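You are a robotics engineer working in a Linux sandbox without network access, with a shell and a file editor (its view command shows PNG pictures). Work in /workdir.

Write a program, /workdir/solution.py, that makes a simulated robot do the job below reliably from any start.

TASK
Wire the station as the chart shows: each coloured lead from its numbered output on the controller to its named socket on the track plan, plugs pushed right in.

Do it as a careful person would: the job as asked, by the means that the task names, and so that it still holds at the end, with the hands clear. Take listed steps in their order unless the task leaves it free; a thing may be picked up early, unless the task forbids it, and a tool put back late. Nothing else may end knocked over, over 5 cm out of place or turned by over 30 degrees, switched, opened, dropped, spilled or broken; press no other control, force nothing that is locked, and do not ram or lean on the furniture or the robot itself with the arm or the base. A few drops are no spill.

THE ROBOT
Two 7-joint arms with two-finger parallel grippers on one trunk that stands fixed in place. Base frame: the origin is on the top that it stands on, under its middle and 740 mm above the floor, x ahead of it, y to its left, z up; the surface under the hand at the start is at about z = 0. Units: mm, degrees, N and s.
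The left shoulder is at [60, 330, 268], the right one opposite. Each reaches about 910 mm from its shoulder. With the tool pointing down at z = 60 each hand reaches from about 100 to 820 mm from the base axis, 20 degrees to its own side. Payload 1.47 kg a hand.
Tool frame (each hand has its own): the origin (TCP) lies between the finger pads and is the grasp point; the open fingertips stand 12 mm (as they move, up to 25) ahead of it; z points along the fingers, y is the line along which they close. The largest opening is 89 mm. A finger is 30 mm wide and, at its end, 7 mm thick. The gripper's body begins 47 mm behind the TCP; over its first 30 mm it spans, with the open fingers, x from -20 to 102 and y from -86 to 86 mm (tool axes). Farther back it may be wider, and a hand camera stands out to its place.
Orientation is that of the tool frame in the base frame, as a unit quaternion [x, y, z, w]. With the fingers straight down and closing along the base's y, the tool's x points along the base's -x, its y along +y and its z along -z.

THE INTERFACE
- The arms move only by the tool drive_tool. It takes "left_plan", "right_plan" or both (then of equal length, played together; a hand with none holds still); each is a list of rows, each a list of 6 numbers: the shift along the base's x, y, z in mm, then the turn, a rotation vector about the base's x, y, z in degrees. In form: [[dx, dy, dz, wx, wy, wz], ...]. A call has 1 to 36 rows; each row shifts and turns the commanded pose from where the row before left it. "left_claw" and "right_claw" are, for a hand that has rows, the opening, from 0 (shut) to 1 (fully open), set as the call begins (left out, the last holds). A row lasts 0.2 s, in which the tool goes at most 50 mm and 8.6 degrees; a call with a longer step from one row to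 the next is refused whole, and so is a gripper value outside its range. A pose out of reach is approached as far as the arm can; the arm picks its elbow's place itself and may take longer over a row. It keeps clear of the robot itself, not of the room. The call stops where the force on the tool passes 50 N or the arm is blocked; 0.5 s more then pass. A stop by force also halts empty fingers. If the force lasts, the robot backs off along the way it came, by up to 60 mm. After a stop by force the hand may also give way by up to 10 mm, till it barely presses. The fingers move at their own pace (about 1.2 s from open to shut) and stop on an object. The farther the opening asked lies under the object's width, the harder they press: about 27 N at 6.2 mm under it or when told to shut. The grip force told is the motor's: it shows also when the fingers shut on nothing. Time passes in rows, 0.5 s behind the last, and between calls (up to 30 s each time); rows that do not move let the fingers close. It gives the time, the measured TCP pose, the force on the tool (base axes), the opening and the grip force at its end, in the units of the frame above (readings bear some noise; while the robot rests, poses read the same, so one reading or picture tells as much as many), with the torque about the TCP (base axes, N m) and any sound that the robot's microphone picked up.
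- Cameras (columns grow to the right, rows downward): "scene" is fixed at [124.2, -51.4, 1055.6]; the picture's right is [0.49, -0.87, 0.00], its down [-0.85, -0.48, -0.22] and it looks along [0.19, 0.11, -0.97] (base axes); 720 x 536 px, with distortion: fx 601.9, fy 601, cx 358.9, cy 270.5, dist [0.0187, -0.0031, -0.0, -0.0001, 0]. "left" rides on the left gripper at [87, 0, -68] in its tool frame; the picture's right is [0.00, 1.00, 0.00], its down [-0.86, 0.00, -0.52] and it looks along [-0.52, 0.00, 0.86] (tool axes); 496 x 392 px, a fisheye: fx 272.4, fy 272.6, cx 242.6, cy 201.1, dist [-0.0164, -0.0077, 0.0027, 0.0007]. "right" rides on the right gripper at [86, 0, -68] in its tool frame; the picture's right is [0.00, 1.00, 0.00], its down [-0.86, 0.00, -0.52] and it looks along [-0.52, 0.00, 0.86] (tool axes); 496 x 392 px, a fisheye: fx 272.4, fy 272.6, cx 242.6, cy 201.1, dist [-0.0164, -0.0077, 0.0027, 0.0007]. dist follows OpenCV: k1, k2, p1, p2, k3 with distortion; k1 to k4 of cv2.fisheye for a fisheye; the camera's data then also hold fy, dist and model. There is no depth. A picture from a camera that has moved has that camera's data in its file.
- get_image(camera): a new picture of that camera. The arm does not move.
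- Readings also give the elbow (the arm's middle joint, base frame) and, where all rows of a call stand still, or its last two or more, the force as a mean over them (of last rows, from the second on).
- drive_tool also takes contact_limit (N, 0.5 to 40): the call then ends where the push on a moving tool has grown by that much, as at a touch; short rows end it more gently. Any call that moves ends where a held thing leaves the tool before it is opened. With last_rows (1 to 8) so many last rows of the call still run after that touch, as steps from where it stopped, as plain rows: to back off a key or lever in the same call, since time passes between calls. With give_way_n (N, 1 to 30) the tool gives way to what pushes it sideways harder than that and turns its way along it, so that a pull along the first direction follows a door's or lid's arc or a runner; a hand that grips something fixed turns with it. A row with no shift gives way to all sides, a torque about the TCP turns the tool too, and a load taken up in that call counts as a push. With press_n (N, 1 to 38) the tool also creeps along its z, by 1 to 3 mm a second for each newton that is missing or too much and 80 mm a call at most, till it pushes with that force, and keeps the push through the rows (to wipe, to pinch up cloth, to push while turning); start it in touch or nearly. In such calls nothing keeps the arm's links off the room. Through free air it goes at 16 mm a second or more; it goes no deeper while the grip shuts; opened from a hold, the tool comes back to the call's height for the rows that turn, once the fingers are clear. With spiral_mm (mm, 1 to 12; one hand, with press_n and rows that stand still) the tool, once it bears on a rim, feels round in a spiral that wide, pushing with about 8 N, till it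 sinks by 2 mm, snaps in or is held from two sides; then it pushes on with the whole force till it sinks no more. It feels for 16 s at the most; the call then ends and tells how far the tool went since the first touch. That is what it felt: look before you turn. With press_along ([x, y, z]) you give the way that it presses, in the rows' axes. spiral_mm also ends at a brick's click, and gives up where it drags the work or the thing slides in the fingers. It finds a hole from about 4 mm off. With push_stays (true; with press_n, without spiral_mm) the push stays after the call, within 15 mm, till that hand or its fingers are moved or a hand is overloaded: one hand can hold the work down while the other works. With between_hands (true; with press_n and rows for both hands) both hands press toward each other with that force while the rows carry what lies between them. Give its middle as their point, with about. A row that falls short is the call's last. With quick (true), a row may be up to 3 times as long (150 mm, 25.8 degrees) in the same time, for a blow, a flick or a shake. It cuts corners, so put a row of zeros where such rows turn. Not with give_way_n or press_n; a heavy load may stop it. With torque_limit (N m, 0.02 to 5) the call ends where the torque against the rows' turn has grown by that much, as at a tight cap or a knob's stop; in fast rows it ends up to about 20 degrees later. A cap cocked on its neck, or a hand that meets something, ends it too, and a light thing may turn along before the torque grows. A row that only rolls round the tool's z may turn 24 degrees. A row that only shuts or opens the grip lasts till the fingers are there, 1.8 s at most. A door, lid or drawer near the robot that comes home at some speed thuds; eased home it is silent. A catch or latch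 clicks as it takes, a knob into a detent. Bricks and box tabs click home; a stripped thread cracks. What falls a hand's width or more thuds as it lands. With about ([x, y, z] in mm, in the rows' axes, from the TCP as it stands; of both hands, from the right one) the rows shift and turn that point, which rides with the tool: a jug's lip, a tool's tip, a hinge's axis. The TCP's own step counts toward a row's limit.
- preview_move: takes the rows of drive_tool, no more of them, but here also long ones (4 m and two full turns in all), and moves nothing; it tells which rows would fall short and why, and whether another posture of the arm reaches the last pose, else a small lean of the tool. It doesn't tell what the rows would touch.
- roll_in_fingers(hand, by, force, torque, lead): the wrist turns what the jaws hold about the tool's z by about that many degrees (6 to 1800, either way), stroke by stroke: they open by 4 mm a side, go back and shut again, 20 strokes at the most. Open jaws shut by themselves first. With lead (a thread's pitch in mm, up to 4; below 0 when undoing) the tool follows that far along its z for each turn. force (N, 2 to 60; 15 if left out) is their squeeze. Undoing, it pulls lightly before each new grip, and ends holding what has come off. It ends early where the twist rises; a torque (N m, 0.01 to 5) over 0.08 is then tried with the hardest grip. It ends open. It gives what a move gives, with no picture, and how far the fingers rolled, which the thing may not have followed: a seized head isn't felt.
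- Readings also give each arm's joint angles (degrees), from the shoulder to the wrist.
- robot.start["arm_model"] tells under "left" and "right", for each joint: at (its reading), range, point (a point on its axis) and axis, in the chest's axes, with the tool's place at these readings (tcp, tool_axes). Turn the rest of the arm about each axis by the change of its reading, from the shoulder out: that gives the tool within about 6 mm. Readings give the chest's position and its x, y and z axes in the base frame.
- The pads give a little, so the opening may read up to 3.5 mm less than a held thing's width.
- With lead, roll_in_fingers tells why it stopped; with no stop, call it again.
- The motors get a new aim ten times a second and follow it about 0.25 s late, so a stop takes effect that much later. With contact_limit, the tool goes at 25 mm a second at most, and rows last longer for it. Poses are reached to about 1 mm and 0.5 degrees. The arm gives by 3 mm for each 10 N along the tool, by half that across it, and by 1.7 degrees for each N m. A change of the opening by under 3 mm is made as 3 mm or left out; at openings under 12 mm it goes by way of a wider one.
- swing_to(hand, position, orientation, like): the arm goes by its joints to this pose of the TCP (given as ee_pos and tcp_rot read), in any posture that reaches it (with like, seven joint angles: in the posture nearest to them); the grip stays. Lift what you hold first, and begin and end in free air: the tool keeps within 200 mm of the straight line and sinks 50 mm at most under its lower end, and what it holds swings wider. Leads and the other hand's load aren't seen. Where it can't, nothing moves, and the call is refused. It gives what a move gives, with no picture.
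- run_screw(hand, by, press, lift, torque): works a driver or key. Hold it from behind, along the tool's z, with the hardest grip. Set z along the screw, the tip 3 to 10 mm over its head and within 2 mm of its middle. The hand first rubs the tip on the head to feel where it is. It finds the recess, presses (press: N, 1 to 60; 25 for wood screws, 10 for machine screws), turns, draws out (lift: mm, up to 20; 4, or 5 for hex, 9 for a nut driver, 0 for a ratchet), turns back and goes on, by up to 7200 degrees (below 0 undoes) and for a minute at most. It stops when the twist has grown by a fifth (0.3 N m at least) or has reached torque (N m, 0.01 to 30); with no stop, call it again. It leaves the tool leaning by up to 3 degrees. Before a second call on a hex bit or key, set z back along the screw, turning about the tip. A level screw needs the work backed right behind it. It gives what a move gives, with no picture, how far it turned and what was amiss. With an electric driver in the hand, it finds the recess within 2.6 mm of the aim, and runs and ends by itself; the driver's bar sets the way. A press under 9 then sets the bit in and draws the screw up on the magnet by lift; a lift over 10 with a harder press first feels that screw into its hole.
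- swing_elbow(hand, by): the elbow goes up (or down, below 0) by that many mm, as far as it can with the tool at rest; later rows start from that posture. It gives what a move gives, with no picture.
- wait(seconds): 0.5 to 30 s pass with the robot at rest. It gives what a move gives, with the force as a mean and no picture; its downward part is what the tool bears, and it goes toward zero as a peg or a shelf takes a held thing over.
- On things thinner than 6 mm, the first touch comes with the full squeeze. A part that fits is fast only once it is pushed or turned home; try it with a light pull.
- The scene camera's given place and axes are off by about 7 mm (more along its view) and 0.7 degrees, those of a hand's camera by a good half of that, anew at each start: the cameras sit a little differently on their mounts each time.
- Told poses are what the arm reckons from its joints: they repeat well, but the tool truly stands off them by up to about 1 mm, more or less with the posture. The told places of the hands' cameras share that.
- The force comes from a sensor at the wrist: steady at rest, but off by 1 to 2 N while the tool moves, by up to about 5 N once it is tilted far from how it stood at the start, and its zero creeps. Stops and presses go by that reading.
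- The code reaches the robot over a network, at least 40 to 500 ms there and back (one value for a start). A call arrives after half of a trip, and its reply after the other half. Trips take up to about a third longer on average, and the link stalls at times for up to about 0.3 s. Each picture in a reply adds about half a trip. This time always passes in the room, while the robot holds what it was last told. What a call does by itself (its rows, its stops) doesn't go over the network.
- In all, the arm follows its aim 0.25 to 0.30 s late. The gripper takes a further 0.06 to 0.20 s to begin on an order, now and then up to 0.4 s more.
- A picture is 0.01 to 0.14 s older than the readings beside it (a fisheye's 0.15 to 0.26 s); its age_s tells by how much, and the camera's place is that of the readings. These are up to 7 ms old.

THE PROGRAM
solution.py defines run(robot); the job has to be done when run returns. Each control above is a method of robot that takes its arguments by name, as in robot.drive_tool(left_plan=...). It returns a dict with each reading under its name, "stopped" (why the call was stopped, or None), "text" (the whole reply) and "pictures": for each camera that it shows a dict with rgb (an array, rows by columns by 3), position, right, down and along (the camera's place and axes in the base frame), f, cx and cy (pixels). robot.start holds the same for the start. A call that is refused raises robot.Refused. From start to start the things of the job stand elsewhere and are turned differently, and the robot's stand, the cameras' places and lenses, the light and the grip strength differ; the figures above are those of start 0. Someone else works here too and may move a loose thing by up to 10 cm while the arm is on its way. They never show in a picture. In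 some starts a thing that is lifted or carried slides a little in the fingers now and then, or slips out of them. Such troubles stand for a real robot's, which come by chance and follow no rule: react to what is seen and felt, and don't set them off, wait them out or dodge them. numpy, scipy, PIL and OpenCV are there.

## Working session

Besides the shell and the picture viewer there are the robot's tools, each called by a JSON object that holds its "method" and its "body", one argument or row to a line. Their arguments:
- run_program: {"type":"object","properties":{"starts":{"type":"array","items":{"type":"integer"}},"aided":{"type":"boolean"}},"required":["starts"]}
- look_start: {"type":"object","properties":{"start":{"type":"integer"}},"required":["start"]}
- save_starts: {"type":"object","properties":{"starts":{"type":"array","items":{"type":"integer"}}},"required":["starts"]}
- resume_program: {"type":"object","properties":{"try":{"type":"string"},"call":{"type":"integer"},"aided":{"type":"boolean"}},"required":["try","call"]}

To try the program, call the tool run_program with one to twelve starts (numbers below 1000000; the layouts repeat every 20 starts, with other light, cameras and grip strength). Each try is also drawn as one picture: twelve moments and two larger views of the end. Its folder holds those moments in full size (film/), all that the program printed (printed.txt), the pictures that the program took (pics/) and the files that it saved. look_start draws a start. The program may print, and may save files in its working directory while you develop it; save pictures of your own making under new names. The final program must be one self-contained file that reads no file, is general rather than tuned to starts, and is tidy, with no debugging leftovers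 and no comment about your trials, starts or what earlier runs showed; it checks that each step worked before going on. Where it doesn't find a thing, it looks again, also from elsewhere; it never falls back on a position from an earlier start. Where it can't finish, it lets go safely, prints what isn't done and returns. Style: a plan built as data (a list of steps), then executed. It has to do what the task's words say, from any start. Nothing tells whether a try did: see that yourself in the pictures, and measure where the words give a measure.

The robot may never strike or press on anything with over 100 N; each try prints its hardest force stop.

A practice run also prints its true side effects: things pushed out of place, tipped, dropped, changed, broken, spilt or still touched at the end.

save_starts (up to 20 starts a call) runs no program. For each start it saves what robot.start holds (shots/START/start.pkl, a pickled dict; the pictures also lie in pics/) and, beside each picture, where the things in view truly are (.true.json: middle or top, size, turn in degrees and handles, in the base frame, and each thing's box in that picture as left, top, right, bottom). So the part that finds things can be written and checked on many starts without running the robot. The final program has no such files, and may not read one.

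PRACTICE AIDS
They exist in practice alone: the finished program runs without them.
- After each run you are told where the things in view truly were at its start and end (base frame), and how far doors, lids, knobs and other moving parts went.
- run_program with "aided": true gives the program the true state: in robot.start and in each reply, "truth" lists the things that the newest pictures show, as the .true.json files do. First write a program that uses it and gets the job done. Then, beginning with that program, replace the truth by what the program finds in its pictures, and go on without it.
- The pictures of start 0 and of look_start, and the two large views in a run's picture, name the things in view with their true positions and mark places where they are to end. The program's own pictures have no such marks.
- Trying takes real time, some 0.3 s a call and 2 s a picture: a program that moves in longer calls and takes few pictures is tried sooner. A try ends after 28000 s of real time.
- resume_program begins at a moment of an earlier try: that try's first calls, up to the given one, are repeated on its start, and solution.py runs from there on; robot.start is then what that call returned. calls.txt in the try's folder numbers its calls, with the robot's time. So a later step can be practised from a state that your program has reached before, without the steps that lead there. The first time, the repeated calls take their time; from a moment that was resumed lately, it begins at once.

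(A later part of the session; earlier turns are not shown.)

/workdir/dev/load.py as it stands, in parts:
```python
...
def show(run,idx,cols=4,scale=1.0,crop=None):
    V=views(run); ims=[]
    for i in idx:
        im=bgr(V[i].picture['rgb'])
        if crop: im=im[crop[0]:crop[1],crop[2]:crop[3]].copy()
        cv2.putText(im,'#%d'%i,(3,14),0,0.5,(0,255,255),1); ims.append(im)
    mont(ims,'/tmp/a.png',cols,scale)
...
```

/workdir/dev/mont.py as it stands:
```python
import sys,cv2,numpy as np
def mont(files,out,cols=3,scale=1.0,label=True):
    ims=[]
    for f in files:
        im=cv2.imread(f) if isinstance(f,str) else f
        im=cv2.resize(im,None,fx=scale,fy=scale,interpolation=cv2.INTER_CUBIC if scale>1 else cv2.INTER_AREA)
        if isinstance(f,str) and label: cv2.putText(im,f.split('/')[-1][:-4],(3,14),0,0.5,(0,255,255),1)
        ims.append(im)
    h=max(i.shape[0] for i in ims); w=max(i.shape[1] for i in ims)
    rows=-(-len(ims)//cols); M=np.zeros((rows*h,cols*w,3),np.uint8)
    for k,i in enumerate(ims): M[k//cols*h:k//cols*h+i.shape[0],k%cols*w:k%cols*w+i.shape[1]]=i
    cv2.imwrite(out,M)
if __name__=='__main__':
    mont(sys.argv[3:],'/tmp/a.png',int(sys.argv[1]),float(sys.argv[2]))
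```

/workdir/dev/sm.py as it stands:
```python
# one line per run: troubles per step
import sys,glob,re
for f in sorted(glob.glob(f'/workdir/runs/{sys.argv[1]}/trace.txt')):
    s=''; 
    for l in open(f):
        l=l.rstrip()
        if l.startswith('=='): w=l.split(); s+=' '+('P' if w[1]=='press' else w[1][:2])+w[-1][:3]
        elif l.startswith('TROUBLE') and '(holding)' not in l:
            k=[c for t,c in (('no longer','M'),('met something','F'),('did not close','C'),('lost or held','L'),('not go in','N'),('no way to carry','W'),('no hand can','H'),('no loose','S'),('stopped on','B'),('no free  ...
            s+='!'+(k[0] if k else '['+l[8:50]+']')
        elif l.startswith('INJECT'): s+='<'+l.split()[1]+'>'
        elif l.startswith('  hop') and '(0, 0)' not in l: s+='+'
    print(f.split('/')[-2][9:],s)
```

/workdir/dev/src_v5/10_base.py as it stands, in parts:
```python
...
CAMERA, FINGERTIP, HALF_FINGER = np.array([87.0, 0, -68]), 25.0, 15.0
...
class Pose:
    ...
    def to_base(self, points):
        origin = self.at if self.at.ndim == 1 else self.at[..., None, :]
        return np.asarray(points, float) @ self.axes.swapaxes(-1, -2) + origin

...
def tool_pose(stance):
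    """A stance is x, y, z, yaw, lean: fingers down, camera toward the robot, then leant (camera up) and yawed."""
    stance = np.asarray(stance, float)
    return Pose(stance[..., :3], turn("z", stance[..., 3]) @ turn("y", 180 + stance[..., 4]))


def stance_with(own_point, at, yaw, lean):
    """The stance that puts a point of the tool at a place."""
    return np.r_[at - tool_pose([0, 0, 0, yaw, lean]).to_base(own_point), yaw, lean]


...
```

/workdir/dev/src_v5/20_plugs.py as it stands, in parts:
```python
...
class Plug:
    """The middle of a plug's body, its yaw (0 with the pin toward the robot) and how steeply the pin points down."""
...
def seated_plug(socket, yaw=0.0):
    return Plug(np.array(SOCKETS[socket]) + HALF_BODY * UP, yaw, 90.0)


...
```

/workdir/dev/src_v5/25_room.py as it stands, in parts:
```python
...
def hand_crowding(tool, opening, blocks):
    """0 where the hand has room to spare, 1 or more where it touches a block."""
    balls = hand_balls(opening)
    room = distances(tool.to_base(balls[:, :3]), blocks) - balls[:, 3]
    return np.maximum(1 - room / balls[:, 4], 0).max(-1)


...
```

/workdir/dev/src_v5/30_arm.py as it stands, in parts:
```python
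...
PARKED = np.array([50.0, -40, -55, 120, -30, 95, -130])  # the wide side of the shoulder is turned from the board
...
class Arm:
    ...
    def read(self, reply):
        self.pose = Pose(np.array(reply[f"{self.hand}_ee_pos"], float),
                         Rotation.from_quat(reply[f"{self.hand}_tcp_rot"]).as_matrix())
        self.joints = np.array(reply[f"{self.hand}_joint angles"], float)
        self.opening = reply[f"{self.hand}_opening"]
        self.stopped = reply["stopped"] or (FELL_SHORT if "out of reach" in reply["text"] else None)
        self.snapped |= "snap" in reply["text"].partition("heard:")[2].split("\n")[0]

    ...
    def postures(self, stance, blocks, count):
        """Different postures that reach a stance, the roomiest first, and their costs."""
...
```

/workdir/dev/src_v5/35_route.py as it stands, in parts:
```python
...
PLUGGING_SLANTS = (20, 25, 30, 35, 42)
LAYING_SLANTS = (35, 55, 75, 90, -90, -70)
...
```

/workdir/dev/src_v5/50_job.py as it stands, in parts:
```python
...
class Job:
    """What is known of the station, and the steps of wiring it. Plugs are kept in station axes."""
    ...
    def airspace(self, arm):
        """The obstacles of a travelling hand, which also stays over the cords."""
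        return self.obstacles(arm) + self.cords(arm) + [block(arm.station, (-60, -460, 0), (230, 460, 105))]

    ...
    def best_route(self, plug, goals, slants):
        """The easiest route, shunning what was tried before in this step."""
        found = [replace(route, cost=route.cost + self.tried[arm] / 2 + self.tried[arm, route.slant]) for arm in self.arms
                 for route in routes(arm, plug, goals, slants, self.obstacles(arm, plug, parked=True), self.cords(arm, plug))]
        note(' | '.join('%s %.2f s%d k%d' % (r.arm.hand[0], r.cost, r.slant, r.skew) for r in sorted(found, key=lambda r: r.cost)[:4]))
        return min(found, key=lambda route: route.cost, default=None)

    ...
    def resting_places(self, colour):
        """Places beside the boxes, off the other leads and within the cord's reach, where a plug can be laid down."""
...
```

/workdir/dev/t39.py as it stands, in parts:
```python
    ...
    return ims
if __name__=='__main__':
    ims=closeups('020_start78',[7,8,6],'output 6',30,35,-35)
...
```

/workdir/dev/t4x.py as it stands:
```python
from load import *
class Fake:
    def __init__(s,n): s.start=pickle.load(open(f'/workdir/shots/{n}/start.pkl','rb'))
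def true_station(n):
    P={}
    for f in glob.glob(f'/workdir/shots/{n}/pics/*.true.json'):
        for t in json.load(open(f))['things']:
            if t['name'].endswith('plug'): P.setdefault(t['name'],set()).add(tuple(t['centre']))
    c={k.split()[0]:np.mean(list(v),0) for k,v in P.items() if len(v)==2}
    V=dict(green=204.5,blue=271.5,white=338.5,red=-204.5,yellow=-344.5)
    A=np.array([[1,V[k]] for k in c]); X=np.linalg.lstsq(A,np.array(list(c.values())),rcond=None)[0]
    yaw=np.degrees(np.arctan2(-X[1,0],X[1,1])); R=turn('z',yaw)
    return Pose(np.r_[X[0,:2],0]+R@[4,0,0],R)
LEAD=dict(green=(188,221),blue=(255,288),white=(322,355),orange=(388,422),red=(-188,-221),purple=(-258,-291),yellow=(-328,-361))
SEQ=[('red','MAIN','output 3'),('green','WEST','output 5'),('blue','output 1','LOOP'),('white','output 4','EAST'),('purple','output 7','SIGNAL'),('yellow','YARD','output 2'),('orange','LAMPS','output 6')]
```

```bash
cd /workdir/dev; python3 sm.py '027*'; grep -h "seated?" ../runs/027*/trace.txt | python3 -c "
import sys,numpy as np
H=[eval(l[10:],{'inf':99}) for l in sys.stdin]
for k in H[0]: print('%9s'%k,' '.join('%4.1f'%h.get(k,np.nan) for h in H))"; grep -vE "^   \.|push|hop|fits" ../runs/027_start87/trace.txt | sed -n '/== white output/,/== yellow/p' | cut -c1-150 | head -90
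```

```text
80  grWES gr5 reMAI re3 bl1 blLOO pu7 puSIG wh4 whEAS yeYAR ye2 orLAM or6
82  grWES gr5 reMAI re3 bl1 blLOO pu7 puSIG wh4 whEAS yeYAR ye2 orLAM or6
83  reMAI re3 grWES gr5 bl1 blLOO pu7 puSIG wh4 whEAS yeYAR ye2 orLAM or6
86  reMAI re3 grWES gr5 bl1 blLOO pu7 puSIG wh4 whEAS yeYAR ye2 orLAM or6
87  grWES gr5 reMAI re3 bl1 blLOO pu7 puSIG wh4 whEAS!V whEAS!V whEAS!V whEAS!V whEAS!V whEAS!M yeYAR ye2 orLAM or6 P4 whEAS!V whEAS!H whEAS!M whEAS!H whEAS!H whEAS!H whEAS!V whEAS!V whEAS!M whEAS!H whEAS!H whEAS!H whEAS!V whEAS!V whEAS!H whEAS!H whEAS!H whEAS!H whEAS!M whEAS!V whEAS!H whEAS!H whEAS!H whEAS!H
90  grWES gr5 reMAI re3 bl1 blLOO pu7 puSIG wh4 whEAS yeYAR ye2 orLAM or6
91  reMAI re3 grWES gr5 bl1 blLOO pu7 puSIG wh4 whEAS yeYAR ye2 orLAM or6
93  grWES gr5 reMAI re3 bl1 blLOO pu7 puSIG wh4 whEAS yeYAR ye2 orLAM or6
94  grWES gr5!F gr5 reMAI re3 bl1 blLOO pu7 puSIG wh4 whEAS yeYAR ye2 orLAM or6
97  reMAI re3 grWES gr5 bl1 blLOO pu7 puSIG wh4 whEAS yeYAR ye2 orLAM or6
98  reMAI re3 grWES gr5 bl1 blLOO pu7 puSIG wh4 whEAS yeYAR ye2 orLAM or6
99  grWES gr5 reMAI re3 bl1 blLOO pu7 puSIG wh4 whEAS yeYAR ye2 orLAM or6
     MAIN -1.0 -1.0 -1.0 -0.5 -2.0 -0.5 -0.5  0.0  0.0 -2.0 -2.0 -1.5 -0.5 -0.5 -1.0 -1.0
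 output 3  0.5  0.5  0.0 -0.5  0.0  0.0  0.0  0.0  0.0  0.0  0.0  0.5  0.0  0.0  0.0  0.5
    LAMPS  0.5  0.5  0.5  0.5  0.5  0.5  1.0  0.5  0.0  0.0  0.5  0.5  0.0 -0.5  0.0  0.5
 output 6  1.0  0.5  0.0  1.0  0.0  0.5  0.0  0.0  0.0  0.5  0.5  1.0  0.5  0.5  1.0  1.0
     YARD -1.0 -0.5 -0.5  0.0  0.0 -0.5 -0.5 -0.5 -0.5 -0.5  0.0 -1.0 -0.5 -0.5 -0.5 -1.0
 output 2  0.5  0.5  0.5  0.0  0.5  0.5  1.0  0.5  1.0  0.0  0.5  0.5  0.5  0.0  0.5  1.0
     WEST  0.0 -0.5 -0.5 -0.5 -0.5  0.0  0.5  0.0  0.0  0.0  0.0 -1.0 -2.0  0.0 -1.0  0.0
 output 5  0.0  0.5 -0.5  0.0  0.5  0.0  0.0 -0.5  0.0  0.0  0.0  0.0  0.0  0.0  0.0  0.0
 output 1 -0.5 -1.0 -1.0 -1.0 -0.5 -0.5 -0.5 -0.5 -0.5 -1.0 -0.5 -0.5 -1.0 -1.0 -1.0 -1.0
     LOOP  0.5  0.5  0.0  1.5  1.0  1.0  1.0  1.0  1.0 -0.5  1.0  0.5  0.0  1.0  1.0  0.5
 output 7 -1.0 -1.0 -0.5 -1.0 -0.5 -0.5 -1.0 -1.0 -0.5 -1.0 -1.5 -0.5 -1.0 -1.0 -0.5 -1.0
   SIGNAL  0.0  0.5  1.5  0.5  0.5  0.0  0.5  0.0  0.0  1.5  1.0  0.5  1.0  1.0  0.0  1.0
 output 4  0.5  1.0  0.5  0.5  2.0  0.5  0.5  0.5  0.5  0.5  0.5  1.0  0.5  1.0  1.0  1.0
     EAST  0.5  0.5  0.5  0.5  nan  nan  nan  nan  nan  0.5  0.5  0.5  0.5  1.0  1.0  0.5
== white output 4
  plug? white 2 [ -7.5 355.8  17.3] yaw 0.3 pitch -1.0  0.94 0.77
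  plug? white 2 [ -7.7 322.7  16.9] yaw 0.4 pitch -1.8  0.81 0.56
l 1.51 s35 k0 | l 1.62 s25 k-10 | l 1.70 s30 k-10 | l 2.43 s42 k0
  close look [ 0.3 -1.4  0. ] -1.5 0.82
  down to [ 0.7 -0.3 -1.4] touched -0.4
  carry yaw 75 cost 1.38 best 75
  socket [0.4 0.4 0. ]
== white EAST
  plug? white 2 [-28.2  42.   40.4] yaw 10.7 pitch 58.9  0.57 0.50
  plug? white 1 [-22.1 -82.9  54. ] yaw 15.2 pitch 75.0  0.49 0.55
  plug? white 2 [-25.7 274.4  18.2] yaw 290.2 pitch 5.9  0.92 0.77
TROUBLE the left camera cannot get to its viewpoint
== white EAST
  plug? white 1 [118.6 -62.7  44. ] yaw -10.9 pitch -25.0  0.50 0.50
  plug? white 2 [-28.6  -0.6  38.7] yaw 22.9 pitch 67.9  0.49 0.39
  plug? white 2 [-27.5 -43.2  41.9] yaw 43.9 pitch 65.1  0.46 0.38
  plug? white 2 [-26.  274.7  16.9] yaw 288.7 pitch 1.1  0.90 0.70
TROUBLE the left camera cannot get to its viewpoint
== white EAST
  plug? white 1 [-26.7 -79.5  54. ] yaw 50.0 pitch 50.0  0.59 0.45
  plug? white 1 [-21.3  74.6  54. ] yaw 289.4 pitch 50.0  0.52 0.48
  plug? white 2 [-25.7 274.9  17.7] yaw 291.1 pitch 9.0  0.97 0.80
TROUBLE the left camera cannot get to its viewpoint
== white EAST
  plug? white 1 [154.  -11.5  44. ] yaw 214.3 pitch 50.0  0.50 0.41
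  plug? white 2 [-31.    1.1  32.6] yaw -10.3 pitch 72.7  0.48 0.34
  plug? white 2 [202.9  54.3  25.4] yaw 266.0 pitch -3.5  0.48 0.46
  plug? white 2 [-27.3 -85.5  41.8] yaw 398.4 pitch 65.4  0.48 0.42
  plug? white 2 [-26.  275.1  15.9] yaw 289.8 pitch 10.2  0.86 0.79
TROUBLE the left camera cannot get to its viewpoint
== white EAST
  plug? white 2 [-25.2  43.7  43.9] yaw 5.2 pitch 65.9  0.56 0.42
  plug? white 2 [-25.9 274.8  17. ] yaw 291.0 pitch 9.2  0.90 0.76
TROUBLE the left camera cannot get to its viewpoint
== white EAST
  plug? white 1 [ -8.1 -40.6 106. ] yaw 351.6 pitch 75.0  0.62 0.36
  plug? white 1 [-25.  -82.8  54. ] yaw 31.1 pitch 50.0  0.56 0.44
  plug? white 1 [ 174.2 -111.5   44. ] yaw 297.7 pitch -25.0  0.55 0.59
  plug? white 1 [ 244.9 -125.3  110. ] yaw 88.2 pitch 25.0  0.59 0.72
l 1.88 s35 k20 | l 1.98 s30 k20 | l 2.04 s42 k20 | r 2.35 s35 k20
  close look [17.5 -6.4  0. ] 10.8 0.65
TROUBLE the white plug is no longer where it was
== yellow YARD
```

```bash
cd /workdir/dev; grep -vE "^   \.|push|hop|fits" ../runs/027_start87/trace.txt | sed -n '/== press white/,$p' | grep -v "plug? white 1" | awk '!/plug\?/ || $NF>0.6' | cut -c1-120 | head -60; python3 - <<'EOF'
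from load import *
L=open('/workdir/runs/027_start87/trace.txt').read().split('\n')
i=[k for k,l in enumerate(L) if l.startswith('== white output')][0]
idx=[int(l.split('#')[1]) for l in L[i:] if 'look #' in l]
print(idx[:12]); show('027_start87',[idx[0],idx[1],idx[6],idx[7]],4,0.8)
EOF
```

```text
== press white output 4
r 0.29 s35 k90 | r 0.32 s30 k90 | l 0.35 s35 k90 | l 0.38 s30 k90
  comb -1
== white EAST
  plug? white 2 [ 260.8 -177.6   85.9] yaw 253.1 pitch 13.4  0.70 0.65
  plug? white 2 [-26.1 274.6  17. ] yaw 290.2 pitch 2.0  0.90 0.77
TROUBLE the left camera cannot get to its viewpoint
== white EAST
  plug? white 2 [255.2 -96.5  92. ] yaw 97.9 pitch 14.8  0.76 0.82


TROUBLE no hand can take the white plug where it lies
== white EAST
  plug? white 2 [233.8 -36.8 140.5] yaw 278.2 pitch -15.7  0.56 0.78
  plug? white 2 [233.8  22.1 140. ] yaw 276.9 pitch -15.3  0.65 0.74
r 0.98 s42 k-10 | r 1.04 s20 k-20 | r 1.15 s25 k-20 | r 1.24 s30 k-20
  close look [20.5  5.8  0. ] -13.8 0.84
TROUBLE the white plug is no longer where it was
== white EAST


TROUBLE no hand can take the white plug where it lies
== white EAST


TROUBLE no hand can take the white plug where it lies
== white EAST
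  plug? white 2 [264.3 240.2  75.2] yaw 255.9 pitch 15.5  0.62 0.64


TROUBLE no hand can take the white plug where it lies
  seated? {'MAIN': -0.5, 'output 3': 0.0, 'LAMPS': 0.5, 'output 6': 0.5, 'YARD': -0.5, 'output 2': 0.5, 'WEST': 0.0, 'ou
== white EAST
  plug? white 2 [-25.4 273.9  18.6] yaw 290.7 pitch 8.6  0.97 0.81
TROUBLE the left camera cannot get to its viewpoint
== white EAST
  plug? white 2 [-26.1 274.6  16.4] yaw 289.4 pitch 2.8  0.91 0.72
TROUBLE the left camera cannot get to its viewpoint
== white EAST
  plug? white 2 [245.4 234.  113. ] yaw 273.5 pitch -24.8  0.59 0.72

l 2.51 s-70 k-30 | r 2.54 s75 k-30 | r 2.58 s55 k-30 | l 2.75 s55 k-30
  close look [ -8.8 -49.    0. ] 11.4 0.74
TROUBLE the white plug is no longer where it was
== white EAST
  plug? white 2 [241.8 241.3 119.4] yaw -7.7 pitch 22.2  0.61 0.83


TROUBLE no hand can take the white plug where it lies
== white EAST


TROUBLE no hand can take the white plug where it lies
== white EAST


TROUBLE no hand can take the white plug where it lies
  seated? {'MAIN': -0.5, 'output 3': 0.0, 'LAMPS': 1.0, 'output 6': 0.0, 'YARD': -0.5, 'output 2': 1.0, 'WEST': 0.5, 'ou
== white EAST
  plug? white 2 [274.9 169.8  65.2] yaw 35.1 pitch 36.0  0.70 0.62
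[65, 66, 67, 68, 69, 70, 71, 72, 73, 74, 75, 76]
```

View /tmp/a.png

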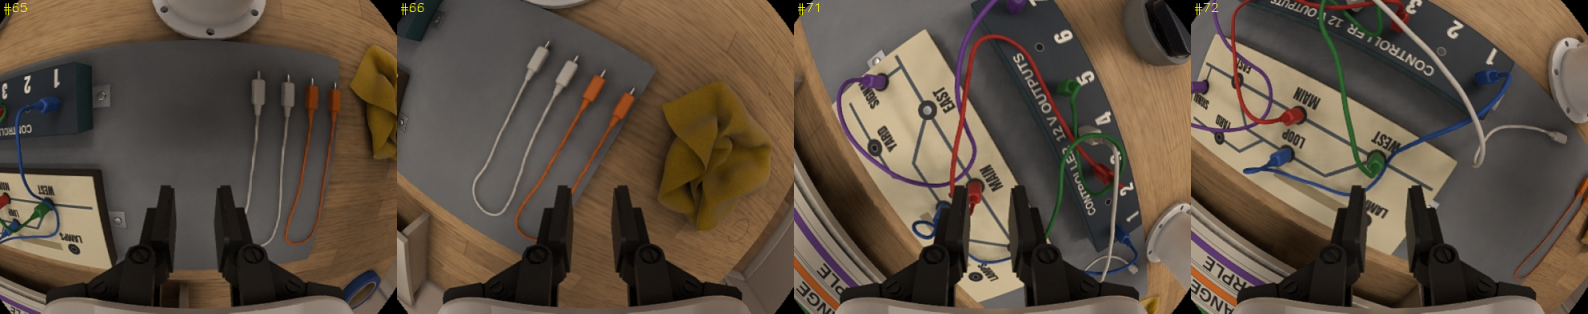

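```bash
cd /workdir/dev; cat > t44.py <<'EOF'
from load import *
from t4x import true_station
import load
class Fake:
    Refused=RuntimeError
    def __init__(s,n): s.start=pickle.load(open(f'/workdir/shots/{n}/start.pkl','rb'))
def mkjob(n):
    job=Job(Fake(n)); job.doubt=(0,)
    for a in job.arms: a.station=true_station(n); a.joints=PARKED.copy(); a.opening=23
    return job
if __name__=='__main__':
    job=mkjob(7)
    for c,s in (('green','WEST'),('green','output 5'),('red','MAIN'),('red','output 3'),('blue','LOOP'),('blue','output 1'),('purple','SIGNAL'),('purple','output 7'),('white','output 4')): job.seated[c][s]=seated_plug(s)
    plug=Plug(np.array([-26,274.6,18]),-70)
    goals=[replace(seated_plug('EAST', -60 + off), score=-(off / 120) ** 2) for off in range(-180, 180, 15)]
    job.best_route(plug,goals,PLUGGING_SLANTS); job.best_route(plug,job.resting_places('white'),LAYING_SLANTS)
    for arm in job.arms:
        for x in (-80,-40,0,40,80):
            r=[]
            for y in (220,260,300,340):
                blocks=job.airspace(arm); ok=''
                for yaw in arm.side*np.array([0,30,60,90]):
                    st=stance_with(CAMERA,arm.station.to_base([x,y,230]),arm.station.yaw+yaw,15)
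                    ok+='Y' if hand_crowding(tool_pose(st),23,blocks)<1 and len(arm.postures(st,blocks,1)[0]) else '.'
                r.append(ok)
            print(arm.hand,x,r)
EOF
python3 t44.py; python3 - <<'EOF'
import glob,re,numpy as np
R=[]
for d in sorted(glob.glob('/workdir/runs/01[78]*')+glob.glob('/workdir/runs/027*')):
    L=open(d+'/trace.txt').read().split('\n'); seen=set()
    for i,l in enumerate(L):
        if l.startswith('station'): S=np.array(l.split('[')[1].split(']')[0].split(),float); sy=float(l.split(']')[1].split()[0])
        if l.startswith('== '): key=l[3:]; P=[]
        if l.startswith('  plug?') and 'key' in dir():
            w=l.split(']')[1].split(); P.append((float(w[-1]),np.array(l.split('[')[1].split(']')[0].split(),float),float(w[1])))
        if re.match(r'[lr] \d',l) and key not in seen and 'press' not in key and P:
            seen.add(key); good=[p for p in P if p[0]>0.7][-2:]
            if good:
                p=good[-1]; a=np.radians(sy); b=S[:2]+np.array([[np.cos(a),-np.sin(a)],[np.sin(a),np.cos(a)]])@p[1][:2]
                R.append((float(l.split()[1]),np.hypot(b[0]-60,abs(b[1])-330),d[-2:],key,p[1],(p[2]+180)%360-180,l[:30]))
    del key
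R.sort(key=lambda r:-r[0])
for r in R[:22]: print('%.2f d%3.0f %s %-16s %s yaw%4.0f %s'%r)
print(np.sort([r[1] for r in R])[:20].round())
EOF
```

```text
l 1.44 s35 k10 | l 1.54 s30 k20 | l 1.98 s42 k0 | l 2.03 s25 k20
l 0.73 s35 k10 | l 4.47 s55 k-10
left -80 ['....', '....', '....', '....']
left -40 ['YYY.', '....', '....', 'YYYY']
left 0 ['YYYY', 'YYYY', 'YYYY', 'YYYY']
left 40 ['YYYY', 'YYYY', 'YYYY', 'YYYY']
left 80 ['YYYY', 'YYYY', 'YYYY', 'YYYY']
right -80 ['....', '....', '....', '....']
right -40 ['....', '....', '....', '....']
right 0 ['YYYY', '.YYY', '.YY.', '..Y.']
right 40 ['YYYY', '.YYY', '.YYY', '..YY']
right 80 ['YYYY', '.YYY', '.YYY', '..YY']
2.07 d307 97 orange output 6  [ 87.8 310.9  16.9] yaw -54 l 2.07 s42 k0 | l 2.40 s25 k-1
2.02 d236 47 red output 3     [   8.5 -189.1   18.6] yaw  55 l 2.02 s42 k20 | r 2.28 s42 k2
1.88 d452 87 white EAST       [ 244.9 -125.3  110. ] yaw  88 l 1.88 s35 k20 | l 1.98 s30 k2
1.87 d292 66 red output 3     [   5.6 -190.2   19.8] yaw  54 l 1.87 s42 k20 | r 2.37 s42 k2
1.51 d142 87 white output 4   [ -7.5 355.8  17.3] yaw   0 l 1.51 s35 k0 | l 1.62 s25 k-1
1.39 d122 94 purple output 7  [  -6.  -258.8   18.6] yaw  -0 r 1.39 s35 k0 | l 1.63 s30 k10
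1.36 d119 87 blue output 1    [ -6.8 255.4  18.2] yaw   0 l 1.36 s35 k0 | l 1.54 s42 k0 
1.30 d245 83 orange output 6  [ 87.5 305.   17.5] yaw -48 r 1.30 s30 k-10 | r 1.52 s35 k
1.28 d120 47 blue output 1    [ -5.8 255.6  18. ] yaw   0 l 1.28 s35 k0 | l 1.40 s42 k0 
1.26 d171 72 white EAST       [ -9.3 277.3  19.1] yaw -77 r 1.26 s42 k0 | l 1.27 s35 k20
1.26 d147 83 blue output 1    [ -5.9 255.5  18.2] yaw   0 l 1.26 s35 k0 | l 1.36 s42 k0 
1.15 d121 54 purple output 7  [  -5.2 -258.2   17.3] yaw  -0 r 1.15 s35 k0 | r 1.34 s42 k0 
1.07 d208 57 white EAST       [ -6.6 278.8  18.6] yaw -78 r 1.07 s42 k0 | r 1.08 s35 k10
1.07 d248 78 white EAST       [  4.7 255.1  18.6] yaw -75 r 1.07 s42 k10 | r 1.34 s35 k2
1.07 d156 83 white EAST       [  3.  256.4  18.5] yaw -76 r 1.07 s42 k0 | r 1.22 s35 k10
1.05 d211 97 blue output 1    [ -5.9 289.8  18.3] yaw   0 l 1.05 s35 k0 | l 1.16 s42 k0 
1.04 d223 66 white EAST       [ -0.  261.6  18.7] yaw -76 r 1.04 s42 k0 | r 1.13 s35 k10
1.04 d156 94 white EAST       [ -7.6 272.1  17.5] yaw -76 r 1.04 s42 k0 | r 1.15 s35 k10
1.03 d149 43 white EAST       [ -5.5 275.9  18.3] yaw -79 r 1.03 s35 k10 | r 1.08 s42 k0
1.00 d120 47 white EAST       [ -4.3 277.   17.2] yaw -78 r 1.00 s35 k10 | r 1.12 s30 k2
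1.00 d164 54 white EAST       [ -3.3 264.4  18.3] yaw -75 r 1.00 s42 k0 | r 1.05 s35 k10
0.99 d212 90 white EAST       [ -0.4 262.4  18. ] yaw -76 r 0.99 s42 k0 | r 1.18 s35 k10
[108. 108. 108. 109. 118. 119. 119. 119. 120. 120. 120. 121. 121. 122.
 126. 126. 127. 130. 130. 131.]
```

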